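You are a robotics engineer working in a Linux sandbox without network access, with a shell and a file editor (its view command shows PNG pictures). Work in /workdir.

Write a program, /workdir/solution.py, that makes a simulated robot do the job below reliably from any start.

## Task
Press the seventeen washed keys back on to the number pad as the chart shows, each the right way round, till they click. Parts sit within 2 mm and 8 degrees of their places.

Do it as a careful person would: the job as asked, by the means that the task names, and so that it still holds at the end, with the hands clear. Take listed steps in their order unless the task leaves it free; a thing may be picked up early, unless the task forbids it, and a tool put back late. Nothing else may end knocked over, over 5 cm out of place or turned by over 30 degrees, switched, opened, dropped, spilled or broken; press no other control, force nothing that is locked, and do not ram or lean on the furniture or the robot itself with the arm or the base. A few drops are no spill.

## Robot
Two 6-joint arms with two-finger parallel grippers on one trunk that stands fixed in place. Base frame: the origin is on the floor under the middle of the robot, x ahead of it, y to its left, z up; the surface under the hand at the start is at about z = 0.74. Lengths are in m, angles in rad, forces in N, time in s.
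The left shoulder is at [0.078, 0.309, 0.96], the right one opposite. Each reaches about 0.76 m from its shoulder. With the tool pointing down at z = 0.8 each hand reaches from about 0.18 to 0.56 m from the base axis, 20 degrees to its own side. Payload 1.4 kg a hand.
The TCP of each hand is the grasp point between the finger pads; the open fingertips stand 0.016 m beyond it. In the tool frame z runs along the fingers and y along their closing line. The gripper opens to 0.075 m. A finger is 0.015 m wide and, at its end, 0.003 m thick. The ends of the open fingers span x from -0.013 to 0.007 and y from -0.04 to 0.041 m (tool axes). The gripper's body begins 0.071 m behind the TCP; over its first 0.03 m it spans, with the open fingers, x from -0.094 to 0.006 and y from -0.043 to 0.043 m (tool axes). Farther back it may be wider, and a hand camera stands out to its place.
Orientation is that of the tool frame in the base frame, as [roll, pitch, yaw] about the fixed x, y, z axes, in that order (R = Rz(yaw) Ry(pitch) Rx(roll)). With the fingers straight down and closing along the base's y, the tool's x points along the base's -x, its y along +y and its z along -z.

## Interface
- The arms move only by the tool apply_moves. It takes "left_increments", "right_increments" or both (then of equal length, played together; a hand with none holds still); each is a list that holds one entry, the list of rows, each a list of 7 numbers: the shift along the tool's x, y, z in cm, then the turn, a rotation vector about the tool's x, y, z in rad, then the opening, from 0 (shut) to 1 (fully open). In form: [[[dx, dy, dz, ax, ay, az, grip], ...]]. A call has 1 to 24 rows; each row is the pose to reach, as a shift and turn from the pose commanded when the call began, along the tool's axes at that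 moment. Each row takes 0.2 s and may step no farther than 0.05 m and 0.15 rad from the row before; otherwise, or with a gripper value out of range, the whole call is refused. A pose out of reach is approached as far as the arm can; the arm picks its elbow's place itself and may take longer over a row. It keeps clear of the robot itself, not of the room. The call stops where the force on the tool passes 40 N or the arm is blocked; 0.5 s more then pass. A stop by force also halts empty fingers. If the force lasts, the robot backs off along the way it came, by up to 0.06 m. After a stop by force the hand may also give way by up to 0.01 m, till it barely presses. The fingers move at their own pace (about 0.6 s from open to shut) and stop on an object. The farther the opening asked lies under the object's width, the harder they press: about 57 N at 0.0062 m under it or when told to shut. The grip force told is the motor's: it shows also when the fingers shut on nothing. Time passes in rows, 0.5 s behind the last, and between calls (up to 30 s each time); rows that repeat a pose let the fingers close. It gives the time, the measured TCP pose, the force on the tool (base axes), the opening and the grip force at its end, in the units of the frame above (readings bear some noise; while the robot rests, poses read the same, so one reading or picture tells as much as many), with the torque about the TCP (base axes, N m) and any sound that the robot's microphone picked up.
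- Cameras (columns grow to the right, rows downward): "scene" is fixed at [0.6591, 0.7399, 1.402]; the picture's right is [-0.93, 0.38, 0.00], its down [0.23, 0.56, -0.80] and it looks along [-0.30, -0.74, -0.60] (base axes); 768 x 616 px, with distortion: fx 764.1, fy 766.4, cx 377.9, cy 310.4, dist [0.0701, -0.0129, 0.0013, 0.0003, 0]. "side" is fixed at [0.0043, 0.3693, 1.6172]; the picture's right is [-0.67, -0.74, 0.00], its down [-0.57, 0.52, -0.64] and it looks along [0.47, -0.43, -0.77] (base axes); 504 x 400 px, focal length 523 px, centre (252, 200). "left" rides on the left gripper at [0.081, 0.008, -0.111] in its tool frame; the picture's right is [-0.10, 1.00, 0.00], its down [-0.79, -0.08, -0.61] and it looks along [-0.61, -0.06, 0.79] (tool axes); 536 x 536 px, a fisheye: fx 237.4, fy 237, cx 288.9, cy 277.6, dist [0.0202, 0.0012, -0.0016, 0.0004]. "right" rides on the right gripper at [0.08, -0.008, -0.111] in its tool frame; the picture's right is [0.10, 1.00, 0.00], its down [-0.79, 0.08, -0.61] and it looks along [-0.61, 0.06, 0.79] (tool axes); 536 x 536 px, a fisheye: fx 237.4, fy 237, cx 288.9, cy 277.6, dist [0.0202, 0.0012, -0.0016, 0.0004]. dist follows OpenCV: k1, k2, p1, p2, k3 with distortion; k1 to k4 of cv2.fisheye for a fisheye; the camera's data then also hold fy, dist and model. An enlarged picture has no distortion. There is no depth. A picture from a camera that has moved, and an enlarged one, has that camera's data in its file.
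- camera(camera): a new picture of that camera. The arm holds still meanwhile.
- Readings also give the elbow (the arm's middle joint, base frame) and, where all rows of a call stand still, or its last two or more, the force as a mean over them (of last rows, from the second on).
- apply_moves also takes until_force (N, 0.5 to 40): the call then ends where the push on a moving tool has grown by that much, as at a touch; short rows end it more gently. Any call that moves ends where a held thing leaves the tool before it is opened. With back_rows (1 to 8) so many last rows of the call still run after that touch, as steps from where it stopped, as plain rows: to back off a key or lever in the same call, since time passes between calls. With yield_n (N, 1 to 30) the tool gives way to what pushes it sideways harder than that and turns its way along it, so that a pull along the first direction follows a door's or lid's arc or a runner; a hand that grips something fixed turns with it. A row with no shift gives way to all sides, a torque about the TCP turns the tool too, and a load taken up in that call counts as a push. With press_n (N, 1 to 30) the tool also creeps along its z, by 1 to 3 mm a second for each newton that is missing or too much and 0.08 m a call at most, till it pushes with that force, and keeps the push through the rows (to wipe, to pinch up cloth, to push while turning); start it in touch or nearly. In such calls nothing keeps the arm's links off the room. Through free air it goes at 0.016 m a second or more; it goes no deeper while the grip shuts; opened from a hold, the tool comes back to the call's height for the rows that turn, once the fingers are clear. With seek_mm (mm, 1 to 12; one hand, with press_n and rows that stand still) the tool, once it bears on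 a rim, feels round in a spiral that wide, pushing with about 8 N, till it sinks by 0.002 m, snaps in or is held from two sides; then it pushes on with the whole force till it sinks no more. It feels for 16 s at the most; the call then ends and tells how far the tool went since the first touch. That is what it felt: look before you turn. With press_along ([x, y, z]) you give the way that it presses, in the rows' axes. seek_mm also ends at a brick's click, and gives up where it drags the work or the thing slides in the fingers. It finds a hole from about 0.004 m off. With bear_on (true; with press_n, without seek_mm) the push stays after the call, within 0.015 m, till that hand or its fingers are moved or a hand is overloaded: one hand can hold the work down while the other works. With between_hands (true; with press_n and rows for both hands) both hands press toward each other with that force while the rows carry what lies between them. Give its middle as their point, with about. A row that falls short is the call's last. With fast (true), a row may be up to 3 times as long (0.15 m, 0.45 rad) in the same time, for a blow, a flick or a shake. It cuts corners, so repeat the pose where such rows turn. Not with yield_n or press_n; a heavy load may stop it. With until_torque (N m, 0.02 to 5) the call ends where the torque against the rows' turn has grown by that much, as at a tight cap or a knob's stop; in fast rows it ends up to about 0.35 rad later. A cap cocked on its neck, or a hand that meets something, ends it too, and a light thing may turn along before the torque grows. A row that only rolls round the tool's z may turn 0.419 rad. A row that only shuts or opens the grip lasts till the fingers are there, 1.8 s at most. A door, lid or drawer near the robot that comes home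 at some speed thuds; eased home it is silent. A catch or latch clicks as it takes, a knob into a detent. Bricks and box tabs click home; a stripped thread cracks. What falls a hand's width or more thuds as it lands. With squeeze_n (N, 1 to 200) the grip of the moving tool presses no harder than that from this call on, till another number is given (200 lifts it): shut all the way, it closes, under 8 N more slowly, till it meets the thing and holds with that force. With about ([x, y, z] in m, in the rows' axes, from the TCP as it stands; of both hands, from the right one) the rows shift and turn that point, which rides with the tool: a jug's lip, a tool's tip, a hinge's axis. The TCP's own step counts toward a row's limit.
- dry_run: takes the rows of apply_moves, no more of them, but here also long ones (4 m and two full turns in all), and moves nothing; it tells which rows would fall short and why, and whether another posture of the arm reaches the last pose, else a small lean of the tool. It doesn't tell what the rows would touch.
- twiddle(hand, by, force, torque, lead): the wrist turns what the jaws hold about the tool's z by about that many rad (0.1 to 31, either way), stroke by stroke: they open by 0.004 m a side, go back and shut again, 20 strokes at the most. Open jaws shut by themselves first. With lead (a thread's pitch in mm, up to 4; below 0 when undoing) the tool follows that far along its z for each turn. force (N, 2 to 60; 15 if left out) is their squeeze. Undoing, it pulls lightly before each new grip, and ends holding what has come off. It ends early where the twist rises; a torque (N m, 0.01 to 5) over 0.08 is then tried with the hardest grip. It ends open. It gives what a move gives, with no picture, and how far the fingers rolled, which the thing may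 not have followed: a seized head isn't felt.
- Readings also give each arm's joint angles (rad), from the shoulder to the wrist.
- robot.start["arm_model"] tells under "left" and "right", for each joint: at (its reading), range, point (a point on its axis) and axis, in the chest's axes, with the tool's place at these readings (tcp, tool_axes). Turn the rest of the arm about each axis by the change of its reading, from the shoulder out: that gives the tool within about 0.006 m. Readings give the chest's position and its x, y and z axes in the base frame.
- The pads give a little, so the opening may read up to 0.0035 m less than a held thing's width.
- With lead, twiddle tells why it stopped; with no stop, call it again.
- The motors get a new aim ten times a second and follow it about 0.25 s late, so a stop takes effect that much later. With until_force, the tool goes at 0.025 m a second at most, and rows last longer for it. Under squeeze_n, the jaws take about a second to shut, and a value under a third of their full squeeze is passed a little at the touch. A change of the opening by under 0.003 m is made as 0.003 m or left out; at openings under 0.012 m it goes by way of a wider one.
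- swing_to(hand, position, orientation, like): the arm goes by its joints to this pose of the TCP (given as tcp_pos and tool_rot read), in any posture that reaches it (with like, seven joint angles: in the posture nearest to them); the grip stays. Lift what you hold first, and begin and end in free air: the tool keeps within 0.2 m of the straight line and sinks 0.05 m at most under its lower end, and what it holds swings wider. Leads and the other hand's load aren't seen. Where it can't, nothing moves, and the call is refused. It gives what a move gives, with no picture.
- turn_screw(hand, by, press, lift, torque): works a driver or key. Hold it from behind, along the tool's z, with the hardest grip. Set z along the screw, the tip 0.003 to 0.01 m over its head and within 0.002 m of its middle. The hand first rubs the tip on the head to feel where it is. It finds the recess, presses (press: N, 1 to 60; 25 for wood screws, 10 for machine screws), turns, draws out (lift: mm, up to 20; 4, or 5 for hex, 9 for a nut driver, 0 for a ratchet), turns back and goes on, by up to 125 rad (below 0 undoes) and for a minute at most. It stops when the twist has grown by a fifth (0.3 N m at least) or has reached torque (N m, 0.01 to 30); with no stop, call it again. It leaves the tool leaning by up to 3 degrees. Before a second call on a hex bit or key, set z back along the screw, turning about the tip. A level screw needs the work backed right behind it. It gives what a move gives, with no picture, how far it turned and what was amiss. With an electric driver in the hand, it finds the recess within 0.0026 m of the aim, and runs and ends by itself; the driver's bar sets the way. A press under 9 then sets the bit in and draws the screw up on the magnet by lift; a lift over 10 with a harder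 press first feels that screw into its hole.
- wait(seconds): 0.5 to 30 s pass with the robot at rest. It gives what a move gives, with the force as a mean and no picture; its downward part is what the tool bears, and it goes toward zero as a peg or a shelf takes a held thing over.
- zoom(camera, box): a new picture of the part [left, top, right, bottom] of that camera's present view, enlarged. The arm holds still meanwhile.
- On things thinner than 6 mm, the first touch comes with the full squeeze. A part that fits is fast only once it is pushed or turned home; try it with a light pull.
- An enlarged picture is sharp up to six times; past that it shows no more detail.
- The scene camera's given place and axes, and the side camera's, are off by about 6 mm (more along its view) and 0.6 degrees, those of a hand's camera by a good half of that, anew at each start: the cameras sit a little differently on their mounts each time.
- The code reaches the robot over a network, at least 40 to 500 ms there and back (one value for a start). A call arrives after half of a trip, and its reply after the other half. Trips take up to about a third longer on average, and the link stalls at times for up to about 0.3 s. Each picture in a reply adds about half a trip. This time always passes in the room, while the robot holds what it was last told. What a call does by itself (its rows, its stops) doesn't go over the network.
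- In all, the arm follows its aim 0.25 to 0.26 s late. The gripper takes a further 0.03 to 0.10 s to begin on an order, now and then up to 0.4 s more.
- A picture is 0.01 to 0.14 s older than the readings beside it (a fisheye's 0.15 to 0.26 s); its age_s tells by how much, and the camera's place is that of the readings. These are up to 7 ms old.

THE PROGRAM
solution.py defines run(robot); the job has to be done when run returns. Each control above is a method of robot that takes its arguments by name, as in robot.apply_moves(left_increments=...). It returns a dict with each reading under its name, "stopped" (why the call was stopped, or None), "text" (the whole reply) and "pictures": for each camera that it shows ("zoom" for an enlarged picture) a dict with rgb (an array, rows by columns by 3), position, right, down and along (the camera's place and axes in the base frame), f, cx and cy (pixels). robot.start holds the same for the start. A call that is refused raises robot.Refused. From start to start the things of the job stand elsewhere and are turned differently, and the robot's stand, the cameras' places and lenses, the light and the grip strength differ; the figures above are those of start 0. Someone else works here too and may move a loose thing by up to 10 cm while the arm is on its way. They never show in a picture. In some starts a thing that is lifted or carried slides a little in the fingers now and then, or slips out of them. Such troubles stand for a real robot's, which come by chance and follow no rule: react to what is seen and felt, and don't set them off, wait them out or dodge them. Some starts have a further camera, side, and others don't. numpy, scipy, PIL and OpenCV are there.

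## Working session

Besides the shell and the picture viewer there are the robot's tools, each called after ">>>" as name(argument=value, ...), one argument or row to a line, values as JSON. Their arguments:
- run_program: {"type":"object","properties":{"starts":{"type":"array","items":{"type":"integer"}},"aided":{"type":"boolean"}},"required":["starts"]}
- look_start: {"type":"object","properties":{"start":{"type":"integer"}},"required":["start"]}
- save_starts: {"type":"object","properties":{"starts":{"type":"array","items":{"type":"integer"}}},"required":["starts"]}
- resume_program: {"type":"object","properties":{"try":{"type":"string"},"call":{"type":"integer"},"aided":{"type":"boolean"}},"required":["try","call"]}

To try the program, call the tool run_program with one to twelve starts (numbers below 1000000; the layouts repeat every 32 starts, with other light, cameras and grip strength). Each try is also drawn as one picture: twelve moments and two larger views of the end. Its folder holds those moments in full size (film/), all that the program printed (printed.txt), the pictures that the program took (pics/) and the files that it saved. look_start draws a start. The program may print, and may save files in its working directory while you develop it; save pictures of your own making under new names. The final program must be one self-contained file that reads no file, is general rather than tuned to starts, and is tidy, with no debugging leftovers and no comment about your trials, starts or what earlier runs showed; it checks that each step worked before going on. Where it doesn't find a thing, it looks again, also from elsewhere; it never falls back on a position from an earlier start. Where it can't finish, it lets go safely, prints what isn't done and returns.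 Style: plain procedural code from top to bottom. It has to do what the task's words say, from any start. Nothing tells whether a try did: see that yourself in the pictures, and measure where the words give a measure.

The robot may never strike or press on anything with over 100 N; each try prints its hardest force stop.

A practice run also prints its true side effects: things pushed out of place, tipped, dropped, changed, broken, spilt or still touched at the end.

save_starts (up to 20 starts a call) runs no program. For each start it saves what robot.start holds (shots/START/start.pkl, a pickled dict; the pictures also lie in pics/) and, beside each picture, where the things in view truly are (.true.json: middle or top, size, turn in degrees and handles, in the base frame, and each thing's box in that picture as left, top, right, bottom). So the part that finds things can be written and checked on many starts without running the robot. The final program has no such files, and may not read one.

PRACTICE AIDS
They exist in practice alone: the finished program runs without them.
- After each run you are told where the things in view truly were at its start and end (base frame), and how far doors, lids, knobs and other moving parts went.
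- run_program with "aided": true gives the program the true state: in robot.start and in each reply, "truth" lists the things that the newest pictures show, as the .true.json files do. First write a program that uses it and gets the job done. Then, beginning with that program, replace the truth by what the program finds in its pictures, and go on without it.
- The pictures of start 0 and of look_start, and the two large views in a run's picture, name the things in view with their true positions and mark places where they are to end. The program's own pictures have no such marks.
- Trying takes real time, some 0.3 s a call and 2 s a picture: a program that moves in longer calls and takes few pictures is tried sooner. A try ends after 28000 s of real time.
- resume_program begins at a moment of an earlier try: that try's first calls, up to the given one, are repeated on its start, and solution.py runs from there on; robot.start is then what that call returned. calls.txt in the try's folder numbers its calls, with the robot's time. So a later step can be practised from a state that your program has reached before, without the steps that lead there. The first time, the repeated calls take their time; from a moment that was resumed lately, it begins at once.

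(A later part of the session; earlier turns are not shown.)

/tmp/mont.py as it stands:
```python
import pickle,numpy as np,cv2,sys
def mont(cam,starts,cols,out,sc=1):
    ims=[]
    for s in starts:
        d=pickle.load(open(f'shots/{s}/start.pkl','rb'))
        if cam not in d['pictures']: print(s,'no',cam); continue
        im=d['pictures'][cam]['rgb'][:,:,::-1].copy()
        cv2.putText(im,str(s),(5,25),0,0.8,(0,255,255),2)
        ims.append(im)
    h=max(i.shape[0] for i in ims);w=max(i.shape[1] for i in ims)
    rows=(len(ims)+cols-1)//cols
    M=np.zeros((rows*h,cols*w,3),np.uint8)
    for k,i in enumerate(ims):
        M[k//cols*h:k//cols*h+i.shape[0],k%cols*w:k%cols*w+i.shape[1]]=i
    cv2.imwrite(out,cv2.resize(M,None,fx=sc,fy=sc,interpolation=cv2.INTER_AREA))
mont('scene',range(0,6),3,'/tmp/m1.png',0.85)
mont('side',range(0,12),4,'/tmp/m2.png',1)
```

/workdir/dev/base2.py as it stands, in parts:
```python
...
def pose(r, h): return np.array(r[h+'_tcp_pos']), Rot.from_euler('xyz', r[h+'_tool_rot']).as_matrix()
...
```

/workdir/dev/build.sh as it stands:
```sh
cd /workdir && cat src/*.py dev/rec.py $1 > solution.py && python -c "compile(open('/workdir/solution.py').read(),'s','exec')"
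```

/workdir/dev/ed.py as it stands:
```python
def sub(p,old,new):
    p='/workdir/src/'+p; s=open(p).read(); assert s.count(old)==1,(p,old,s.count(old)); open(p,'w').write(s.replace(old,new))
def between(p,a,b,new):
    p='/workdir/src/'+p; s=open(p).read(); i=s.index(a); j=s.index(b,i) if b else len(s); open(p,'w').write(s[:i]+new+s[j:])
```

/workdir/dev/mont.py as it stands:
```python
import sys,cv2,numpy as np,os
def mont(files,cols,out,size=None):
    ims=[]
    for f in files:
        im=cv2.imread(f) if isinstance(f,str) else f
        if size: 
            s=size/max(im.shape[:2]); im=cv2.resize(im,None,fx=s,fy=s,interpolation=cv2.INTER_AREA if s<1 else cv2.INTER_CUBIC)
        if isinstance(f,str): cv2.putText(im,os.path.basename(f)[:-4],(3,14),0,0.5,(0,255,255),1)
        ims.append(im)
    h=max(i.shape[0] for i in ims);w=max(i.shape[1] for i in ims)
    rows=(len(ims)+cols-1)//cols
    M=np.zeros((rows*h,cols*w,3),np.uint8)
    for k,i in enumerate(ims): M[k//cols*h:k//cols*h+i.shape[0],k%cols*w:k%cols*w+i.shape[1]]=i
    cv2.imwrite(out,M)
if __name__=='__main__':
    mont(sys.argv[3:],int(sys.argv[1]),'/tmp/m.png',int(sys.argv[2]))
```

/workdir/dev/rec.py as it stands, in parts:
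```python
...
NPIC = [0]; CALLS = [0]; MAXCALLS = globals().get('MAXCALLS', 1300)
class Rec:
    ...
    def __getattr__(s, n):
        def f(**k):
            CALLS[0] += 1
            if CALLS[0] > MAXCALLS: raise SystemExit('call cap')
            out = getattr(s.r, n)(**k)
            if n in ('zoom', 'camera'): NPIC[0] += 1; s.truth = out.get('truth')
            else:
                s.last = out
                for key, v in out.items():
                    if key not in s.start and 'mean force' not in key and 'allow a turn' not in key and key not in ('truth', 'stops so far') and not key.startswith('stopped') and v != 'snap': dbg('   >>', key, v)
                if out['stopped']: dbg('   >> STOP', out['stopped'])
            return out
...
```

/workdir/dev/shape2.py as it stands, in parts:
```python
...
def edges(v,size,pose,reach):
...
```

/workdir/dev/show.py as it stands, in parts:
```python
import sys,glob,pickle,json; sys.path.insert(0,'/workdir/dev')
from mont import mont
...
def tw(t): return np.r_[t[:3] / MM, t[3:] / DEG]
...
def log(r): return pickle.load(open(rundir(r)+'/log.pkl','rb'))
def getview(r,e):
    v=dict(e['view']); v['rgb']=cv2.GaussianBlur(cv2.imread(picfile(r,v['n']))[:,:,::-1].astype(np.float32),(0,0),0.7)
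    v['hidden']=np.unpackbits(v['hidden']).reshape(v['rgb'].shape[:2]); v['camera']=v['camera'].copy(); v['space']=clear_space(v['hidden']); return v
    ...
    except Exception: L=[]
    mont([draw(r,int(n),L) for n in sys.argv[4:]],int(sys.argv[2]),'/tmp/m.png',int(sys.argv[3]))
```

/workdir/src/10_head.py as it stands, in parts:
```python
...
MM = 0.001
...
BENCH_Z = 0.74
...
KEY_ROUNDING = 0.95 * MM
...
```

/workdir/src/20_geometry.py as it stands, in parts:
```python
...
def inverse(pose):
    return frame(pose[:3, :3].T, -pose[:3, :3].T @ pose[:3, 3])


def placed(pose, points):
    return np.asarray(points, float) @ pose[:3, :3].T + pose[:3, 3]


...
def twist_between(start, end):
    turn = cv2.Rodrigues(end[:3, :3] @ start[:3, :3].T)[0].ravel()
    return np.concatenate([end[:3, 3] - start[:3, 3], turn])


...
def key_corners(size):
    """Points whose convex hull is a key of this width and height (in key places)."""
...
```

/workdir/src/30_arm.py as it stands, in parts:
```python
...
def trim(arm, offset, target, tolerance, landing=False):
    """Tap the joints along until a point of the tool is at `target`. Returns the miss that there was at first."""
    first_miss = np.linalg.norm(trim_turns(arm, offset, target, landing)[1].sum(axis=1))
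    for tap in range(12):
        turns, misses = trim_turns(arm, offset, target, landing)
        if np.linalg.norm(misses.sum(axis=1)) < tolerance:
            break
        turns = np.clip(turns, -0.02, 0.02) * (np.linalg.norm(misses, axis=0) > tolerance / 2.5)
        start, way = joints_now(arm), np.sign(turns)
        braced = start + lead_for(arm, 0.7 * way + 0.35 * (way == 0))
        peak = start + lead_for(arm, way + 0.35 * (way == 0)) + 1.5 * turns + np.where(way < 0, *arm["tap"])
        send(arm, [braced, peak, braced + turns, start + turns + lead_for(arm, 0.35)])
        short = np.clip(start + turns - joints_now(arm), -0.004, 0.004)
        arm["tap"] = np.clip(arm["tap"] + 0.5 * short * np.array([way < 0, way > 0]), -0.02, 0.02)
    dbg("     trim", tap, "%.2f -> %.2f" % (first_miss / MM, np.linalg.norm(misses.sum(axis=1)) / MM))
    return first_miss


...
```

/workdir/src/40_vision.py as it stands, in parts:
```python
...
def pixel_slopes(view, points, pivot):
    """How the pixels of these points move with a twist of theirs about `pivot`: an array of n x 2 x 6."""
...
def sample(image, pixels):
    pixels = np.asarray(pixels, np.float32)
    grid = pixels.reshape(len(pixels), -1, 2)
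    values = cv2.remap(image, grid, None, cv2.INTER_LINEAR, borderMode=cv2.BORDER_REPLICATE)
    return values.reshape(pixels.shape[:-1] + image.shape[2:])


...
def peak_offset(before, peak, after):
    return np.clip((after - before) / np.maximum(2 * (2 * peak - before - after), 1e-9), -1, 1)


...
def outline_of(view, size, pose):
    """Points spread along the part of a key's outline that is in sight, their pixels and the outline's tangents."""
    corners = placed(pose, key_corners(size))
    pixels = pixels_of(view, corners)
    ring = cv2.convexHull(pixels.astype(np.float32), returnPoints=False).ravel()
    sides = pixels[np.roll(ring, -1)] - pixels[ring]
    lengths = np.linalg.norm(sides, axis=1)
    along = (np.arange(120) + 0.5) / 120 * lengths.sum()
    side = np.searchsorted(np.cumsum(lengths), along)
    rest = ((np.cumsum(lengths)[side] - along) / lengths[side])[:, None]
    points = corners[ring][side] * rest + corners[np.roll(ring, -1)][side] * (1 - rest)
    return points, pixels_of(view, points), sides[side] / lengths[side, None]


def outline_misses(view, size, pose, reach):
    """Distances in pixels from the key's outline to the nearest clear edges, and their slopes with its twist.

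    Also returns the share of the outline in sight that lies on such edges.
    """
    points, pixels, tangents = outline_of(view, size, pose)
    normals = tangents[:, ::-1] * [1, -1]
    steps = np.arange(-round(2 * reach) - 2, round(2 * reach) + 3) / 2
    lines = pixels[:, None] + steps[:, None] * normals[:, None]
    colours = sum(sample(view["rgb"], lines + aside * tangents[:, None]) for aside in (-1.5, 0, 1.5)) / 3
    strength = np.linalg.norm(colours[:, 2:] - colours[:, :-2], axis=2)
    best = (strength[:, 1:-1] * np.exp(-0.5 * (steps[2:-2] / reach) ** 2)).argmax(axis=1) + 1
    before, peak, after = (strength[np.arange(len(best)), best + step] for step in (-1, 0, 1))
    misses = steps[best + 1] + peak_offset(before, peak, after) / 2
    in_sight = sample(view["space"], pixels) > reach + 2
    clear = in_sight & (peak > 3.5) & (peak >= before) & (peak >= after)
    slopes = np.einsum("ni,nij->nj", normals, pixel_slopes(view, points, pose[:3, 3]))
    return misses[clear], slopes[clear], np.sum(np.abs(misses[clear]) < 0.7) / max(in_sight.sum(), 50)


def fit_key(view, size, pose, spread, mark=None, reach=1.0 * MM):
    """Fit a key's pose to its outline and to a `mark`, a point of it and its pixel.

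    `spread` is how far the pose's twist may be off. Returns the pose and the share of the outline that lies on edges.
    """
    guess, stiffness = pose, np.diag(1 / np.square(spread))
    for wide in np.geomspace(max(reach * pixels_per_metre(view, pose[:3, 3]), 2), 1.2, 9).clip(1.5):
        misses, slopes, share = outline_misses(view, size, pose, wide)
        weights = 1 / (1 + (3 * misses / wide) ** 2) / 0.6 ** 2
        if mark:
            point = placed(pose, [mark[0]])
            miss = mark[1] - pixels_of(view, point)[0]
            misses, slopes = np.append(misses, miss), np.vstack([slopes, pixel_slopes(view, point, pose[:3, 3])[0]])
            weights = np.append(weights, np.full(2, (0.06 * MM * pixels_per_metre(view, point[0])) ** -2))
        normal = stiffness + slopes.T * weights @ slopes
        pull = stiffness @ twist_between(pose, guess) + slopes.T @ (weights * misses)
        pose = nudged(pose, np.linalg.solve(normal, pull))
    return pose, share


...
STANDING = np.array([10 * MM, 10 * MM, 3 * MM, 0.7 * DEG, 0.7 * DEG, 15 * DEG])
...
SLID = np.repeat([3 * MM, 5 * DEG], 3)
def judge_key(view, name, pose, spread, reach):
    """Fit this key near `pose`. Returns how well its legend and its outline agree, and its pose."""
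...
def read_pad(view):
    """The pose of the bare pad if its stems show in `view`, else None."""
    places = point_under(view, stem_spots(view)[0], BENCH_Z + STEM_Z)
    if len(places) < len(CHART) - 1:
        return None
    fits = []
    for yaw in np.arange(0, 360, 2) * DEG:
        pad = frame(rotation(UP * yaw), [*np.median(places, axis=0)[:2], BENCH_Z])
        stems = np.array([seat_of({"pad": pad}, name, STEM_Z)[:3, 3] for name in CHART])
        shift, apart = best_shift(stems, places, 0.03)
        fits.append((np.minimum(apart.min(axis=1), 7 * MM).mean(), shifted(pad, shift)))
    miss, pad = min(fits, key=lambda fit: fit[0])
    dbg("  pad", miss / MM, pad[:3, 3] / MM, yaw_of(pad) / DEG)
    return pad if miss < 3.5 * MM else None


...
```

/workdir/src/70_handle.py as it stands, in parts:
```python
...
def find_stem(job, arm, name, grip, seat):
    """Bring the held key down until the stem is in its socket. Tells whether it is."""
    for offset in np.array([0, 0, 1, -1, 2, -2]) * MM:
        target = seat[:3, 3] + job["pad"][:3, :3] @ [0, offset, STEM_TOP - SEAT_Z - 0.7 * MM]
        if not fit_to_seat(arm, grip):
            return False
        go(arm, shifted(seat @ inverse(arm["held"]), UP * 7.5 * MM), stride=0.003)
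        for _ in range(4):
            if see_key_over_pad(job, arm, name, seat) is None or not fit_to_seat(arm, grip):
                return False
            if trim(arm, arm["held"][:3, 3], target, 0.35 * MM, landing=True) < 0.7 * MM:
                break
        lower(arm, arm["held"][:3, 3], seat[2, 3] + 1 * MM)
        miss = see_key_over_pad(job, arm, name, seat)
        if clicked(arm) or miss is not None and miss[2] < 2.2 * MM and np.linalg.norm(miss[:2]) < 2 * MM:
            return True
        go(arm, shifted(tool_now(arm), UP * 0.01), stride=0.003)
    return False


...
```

```bash
cd /workdir && python - <<'E'
import sys; sys.path.insert(0,'/workdir/dev')
from ed import *
sub('40_vision.py','''    in_sight = sample(view["space"], pixels) > reach + 2
''','''    foot = (key_corners(size) @ pose[2, :3]).min() + pose[2, 3]
    in_shadow = (foot < BENCH_Z + 10 * MM) & (points[:, 2] < foot + 0.6 * MM)
    in_sight = (sample(view["space"], pixels) > reach + 2) & ~in_shadow
''')
sub('40_vision.py','miss < 3.5 * MM','miss < 4.5 * MM')
sub('30_arm.py','arm["tap"] + 0.5 * short','arm["tap"] + 0.35 * short')
sub('70_handle.py','0.35 * MM, landing=True) < 0.7 * MM','0.45 * MM, landing=True) < 1 * MM')
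E
cat > /tmp/d.py <<'E'
import sys,time; sys.path.insert(0,'/workdir/dev')
from show import *
for r in ['21.1','21.2','21.3','21.4']:
  T=[t for t in log(r) if t['tag']=='track']
  for a,b in zip(T,T[1:]):
    if a['spread'][0]>.005 and b['spread'][0]==.003:
        v=getview(r,a); sc,sh,p=judge_key(v,a['name'],a['guess'],STANDING,a['reach'])
        print(r,v['n'],'%.2f %.2f'%(sc,sh),tw(twist_between(np.eye(4),inverse(p)@v['camera']@inverse(b['view']['camera'])@b['pose'])))
  for e in log(r):
    if e['tag']=='read' and e['quality'][0]<.93: print(e['view']['n'],e['name'],np.round(e['quality'],2).tolist(),end='; ')
  print(min(e['quality'][1] for e in log(r) if e['tag']=='read' and e['quality'][0]>.93))
E
python /tmp/d.py; grep -h fallen runs/021*/dbg.txt
```

```text
21.1 47 0.96 0.66 [ 0.   1.7  2.2 -0.4  2.6  0. ]
21.1 51 0.94 0.73 [ 0.  -2.5  0.5 -0.7 -0.2 -0.7]
14 - [0.59, 0.22]; 16 - [0.57, 0.12]; 23 - [0.56, 0.12]; 26 Num [0.47, 0.39]; 29 / [0.56, 0.12]; 32 - [0.53, 0.15]; 0.5416666666666666
21.2 46 0.95 0.60 [ 0.6  0.6  0.5 -0.3  0.3 -0. ]
21.2 55 0.97 0.56 [-0.5 -0.  -0.7 -0.8  0.   0.3]
16 - [0.61, 0.04]; 17 - [0.6, 0.08]; 19 6 [0.93, 0.61]; 24 - [0.67, 0.22]; 26 - [0.57, 0.25]; 30 - [0.55, 0.19]; 0.5333333333333333
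21.3 49 0.92 0.65 [ 0.3  2.2 -0.8 -0.1 -0.4 -0.8]
21.3 55 0.93 0.69 [-0.4  0.6  0.6 -0.3  0.6  0.4]
14 - [0.57, 0.16]; 16 Num [0.91, 0.85]; 18 - [0.59, 0.08]; 24 / [0.53, 0.21]; 27 / [0.62, 0.05]; 34 7 [0.54, 0.12]; 41 - [0.46, 0.49]; 45 - [0.6, 0.24]; 46 / [0.55, 0.14]; 0.525
21.4 47 0.96 0.61 [-0.6 -0.8  0.4 -0.7  0.2 -0.1]
21.4 55 0.95 0.72 [-0.4  2.4 -0.7  1.3 -1.   0.3]
15 - [0.56, 0.22]; 18 - [0.59, 0.34]; 23 - [0.56, 0.18]; 24 - [0.56, 0.18]; 30 - [0.56, 0.17]; 31 Enter [0.93, 0.84]; 35 Num [0.93, 0.74]; 36 - [0.5, 0.31]; 0.5833333333333334
```

```bash
cd /workdir && cat > /tmp/d.py <<'E'
import sys,time; sys.path.insert(0,'/workdir/dev')
from show import *
rows=[]
for r in ['21.1','21.2','21.3','21.4']:
  T=[t for t in log(r) if t['tag']=='track']
  for a,b in zip(T,T[1:]):
    if a['spread'][0]>.005 and b['spread'][0]==.003:
        v=getview(r,a); sc,sh,p=judge_key(v,a['name'],a['guess'],STANDING,a['reach'])
        pts,pix,t=outline_of(v,(1,1),p); n=t[:,::-1]*[1,-1]; st=np.arange(-16,17)/2
        col=sum(sample(v['rgb'],pix[:,None]+st[:,None]*n[:,None]+k*t[:,None]) for k in (-1.5,0,1.5))/3
        g=np.linalg.norm(np.gradient(col,axis=1)*2,axis=2)
        A=np.clip(col/np.percentile(col,99)*255,0,255).transpose(1,0,2)[...,::-1]; B=np.repeat(np.clip(g.T*16,0,255)[...,None],3,2)
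        im=cv2.resize(np.hstack([A,B]).astype(np.uint8),None,fx=6,fy=4,interpolation=cv2.INTER_NEAREST); im[66,::6]=(0,0,255)
        cv2.putText(im,'%s %d'%(r,v['n']),(5,20),0,.6,(0,255,255),2); rows.append(im)
cv2.imwrite('/tmp/m.png',np.vstack(rows))
E
python /tmp/d.py
```

```text
(no output)
```

View /tmp/m.png

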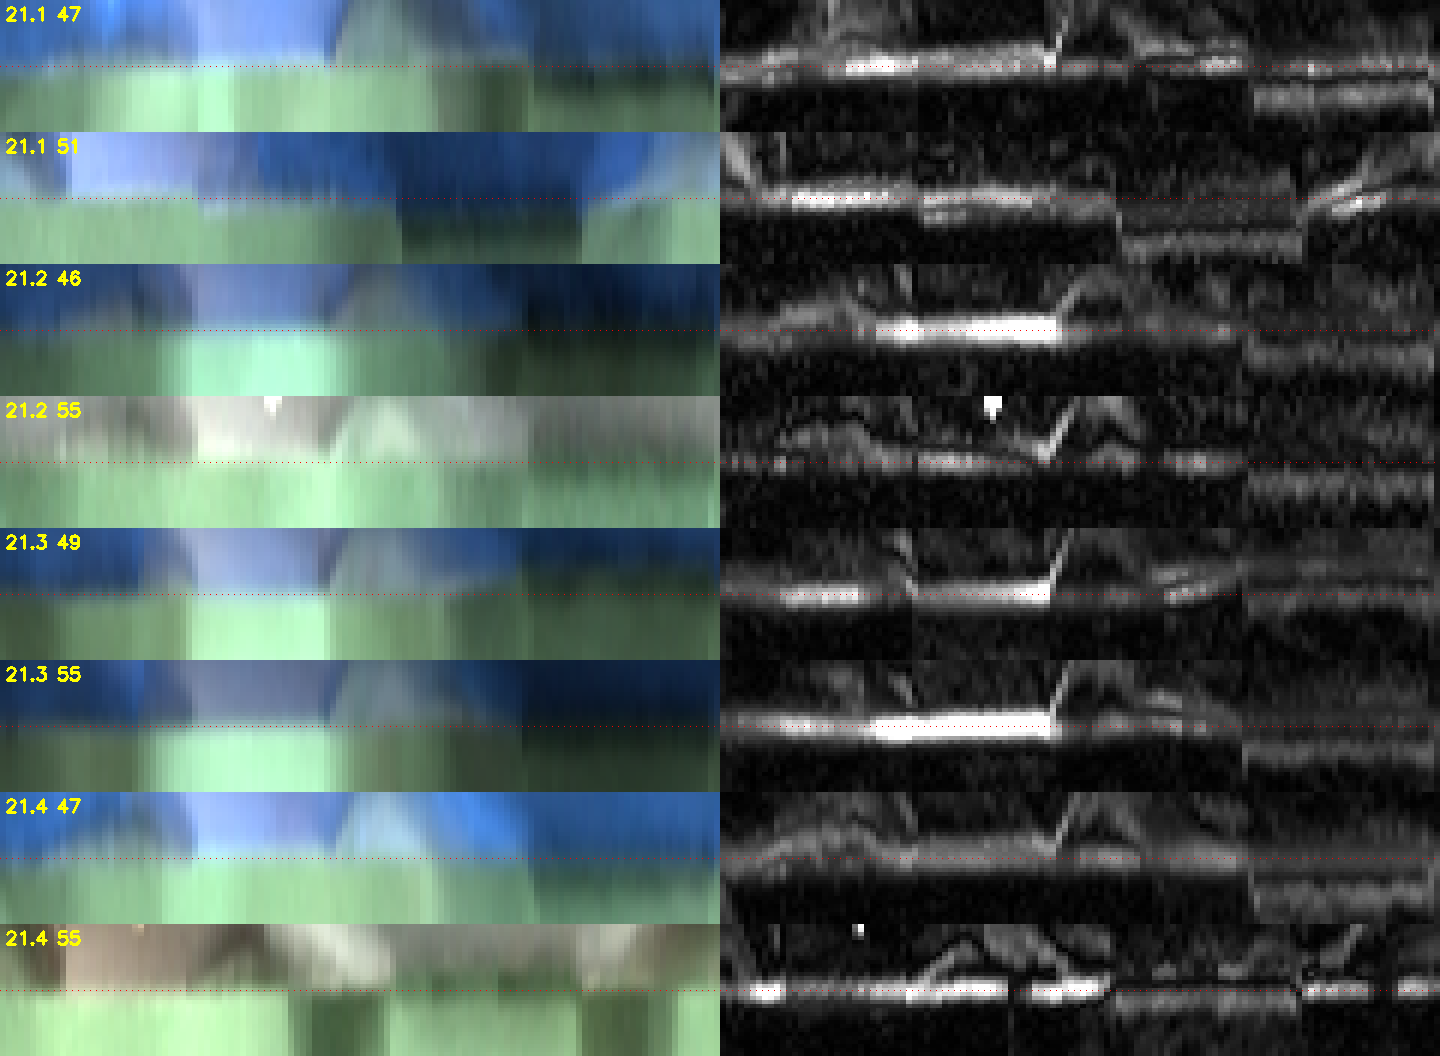

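```bash
cd /workdir && python - <<'E'
import sys; sys.path.insert(0,'/workdir/dev')
from ed import *
between('40_vision.py','def outline_misses','def fit_key','''def outline_misses(view, size, pose, reach):
    """Distances in pixels from the key's outline to the nearest clear edges, and their slopes with its twist.

    Also returns the share of the outline in sight that lies on such edges. A key's sides mirror the bench, so an
    edge counts by how far it stands out from what lies outside of it.
    """
    points, pixels, tangents = outline_of(view, size, pose)
    normals = tangents[:, ::-1] * [1, -1]
    count = 2 * round(2 * reach) + 1
    steps = (np.arange(count + 12) - count // 2 - 2) / 2
    lines = pixels[:, None] + steps[:, None] * normals[:, None]
    colours = sum(sample(view["rgb"], lines + aside * tangents[:, None]) for aside in (-1.5, 0, 1.5)) / 3
    strength = np.linalg.norm(colours[:, 2:] - colours[:, :-2], axis=2)
    before, peak, after, *beyond = (strength[:, step:step + count] for step in (0, 1, 2, 5, 7, 9))
    merit = (peak + 1) / (np.max(beyond, axis=0) + 1) * np.exp(-0.25 * (steps[2:2 + count] / reach) ** 2)
    merit *= (peak > 3) & (peak >= before) & (peak >= after)
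    misses = (steps[2:2 + count] + peak_offset(before, peak, after) / 2)[np.arange(len(merit)), merit.argmax(axis=1)]
    in_sight = sample(view["space"], pixels) > reach + 2
    clear = in_sight & (merit.max(axis=1) > 1.2)
    slopes = np.einsum("ni,nij->nj", normals, pixel_slopes(view, points, pose[:3, 3]))
    return misses[clear], slopes[clear], np.sum(np.abs(misses[clear]) < 0.7) / max(in_sight.sum(), 50)


''')
sub('40_vision.py','''    """Points spread along the part of a key's outline that is in sight, their pixels and the outline's tangents."""
    corners = placed(pose, key_corners(size))
''','''    """Points spread along a key's outline, their pixels and its tangents. On the bench its shadow's rim counts too."""
    corners = placed(pose, key_corners(size))
    foot = corners[:, 2].min()
    if foot < BENCH_Z + 9 * MM:
        corners[corners[:, 2] < foot + 1.3 * KEY_ROUNDING, 2] = foot + 0.1 * MM
''')
E
cat > dev/evalpick.py <<'E'
import sys,time; sys.path.insert(0,'/workdir/dev')
from show import *
for r in sys.argv[1:]:
  T=[t for t in log(r) if t['tag']=='track']
  for a,b in zip(T,T[1:]):
    if a['spread'][0]>.005 and b['spread'][0]==.003:
        v=getview(r,a); sc,sh,p=judge_key(v,a['name'],a['guess'],STANDING,a['reach'])
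        w=getview(r,b); sc2,sh2,p2=judge_key(w,b['name'],b['guess'],SLID,b['reach'])
        print(r,v['n'],'%.2f %.2f %.2f'%(sc,sh,sh2),tw(twist_between(np.eye(4),inverse(p)@v['camera']@inverse(w['camera'])@p2)),tw(twist_between(np.eye(4),inverse(b['pose'])@p2)))
E
python dev/evalpick.py 20 21.1 21.2 21.3 21.4
```

```text
20 51 0.94 0.89 0.97 [ 0.5  0.4 -0.6 -0.3  0.1 -0. ] [-0.1  1.4 -1.2  0.4 -0.5 -1.1]
20 61 0.95 0.61 0.89 [-0.2  0.6  0.1  1.  -1.3  0.4] [ 0.2  1.3 -1.1  1.1  0.   0.5]
20 70 0.94 0.58 0.79 [ 0.5  0.8 -0.2  1.6  0.1 -2.6] [-2.   0.6 -1.5  1.2 -0.5 -2. ]
20 86 0.95 0.70 0.95 [-0.   1.3 -0.7  0.  -0.2  0.3] [ 0.1  3.2 -1.6  0.6  0.6  2.2]
21.1 47 0.91 0.69 0.88 [0.1 1.3 2.5 0.4 3.  0.4] [ 0.  -0.   0.  -0.  -0.  -0.1]
21.1 51 0.93 0.74 0.92 [ 0.1 -1.  -0.3 -0.8 -0.2  0.2] [-0.  -0.   0.  -0.1  0.   0.1]
21.2 46 0.92 0.62 0.98 [0.6 0.6 0.5 1.7 0.4 0.1] [ 0. -0.  0. -0. -0. -0.]
21.2 55 0.96 0.62 0.95 [-0.5 -0.6 -0.4  0.9  0.1  0.2] [-0.  -0.   0.  -0.1  0.   0. ]
21.3 49 0.94 0.90 0.95 [ 0.3  0.4 -0.   0.2  0.3  0.3] [ 0. -0.  0. -0.  0.  0.]
21.3 55 0.94 0.98 0.99 [-0.3  0.5  0.6 -0.7  0.6  0.4] [ 0. -0.  0. -0. -0.  0.]
21.4 47 0.97 0.72 0.95 [-0.7 -0.3  0.1 -1.3  0.3  0.4] [-0.1 -0.2  0.1 -0.4  0.4  0.5]
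21.4 55 0.94 0.49 0.86 [-0.4  0.9  0.3  1.8 -1.9 -0.3] [-0.  -0.1  0.1 -0.2 -0.  -0. ]
```

```bash
cd /workdir && python - <<'E'
s=open('/workdir/dev/rec.py').read()
s=s.replace("s.truth = out.get('truth')","DUMP.append(dict(tag='truth', view=None, n=NPIC[0], call=CALLS[0], truth=out.get('truth')))")
open('/workdir/dev/rec.py','w').write(s)
E
sh dev/build.sh
```

```text
(no output)
```

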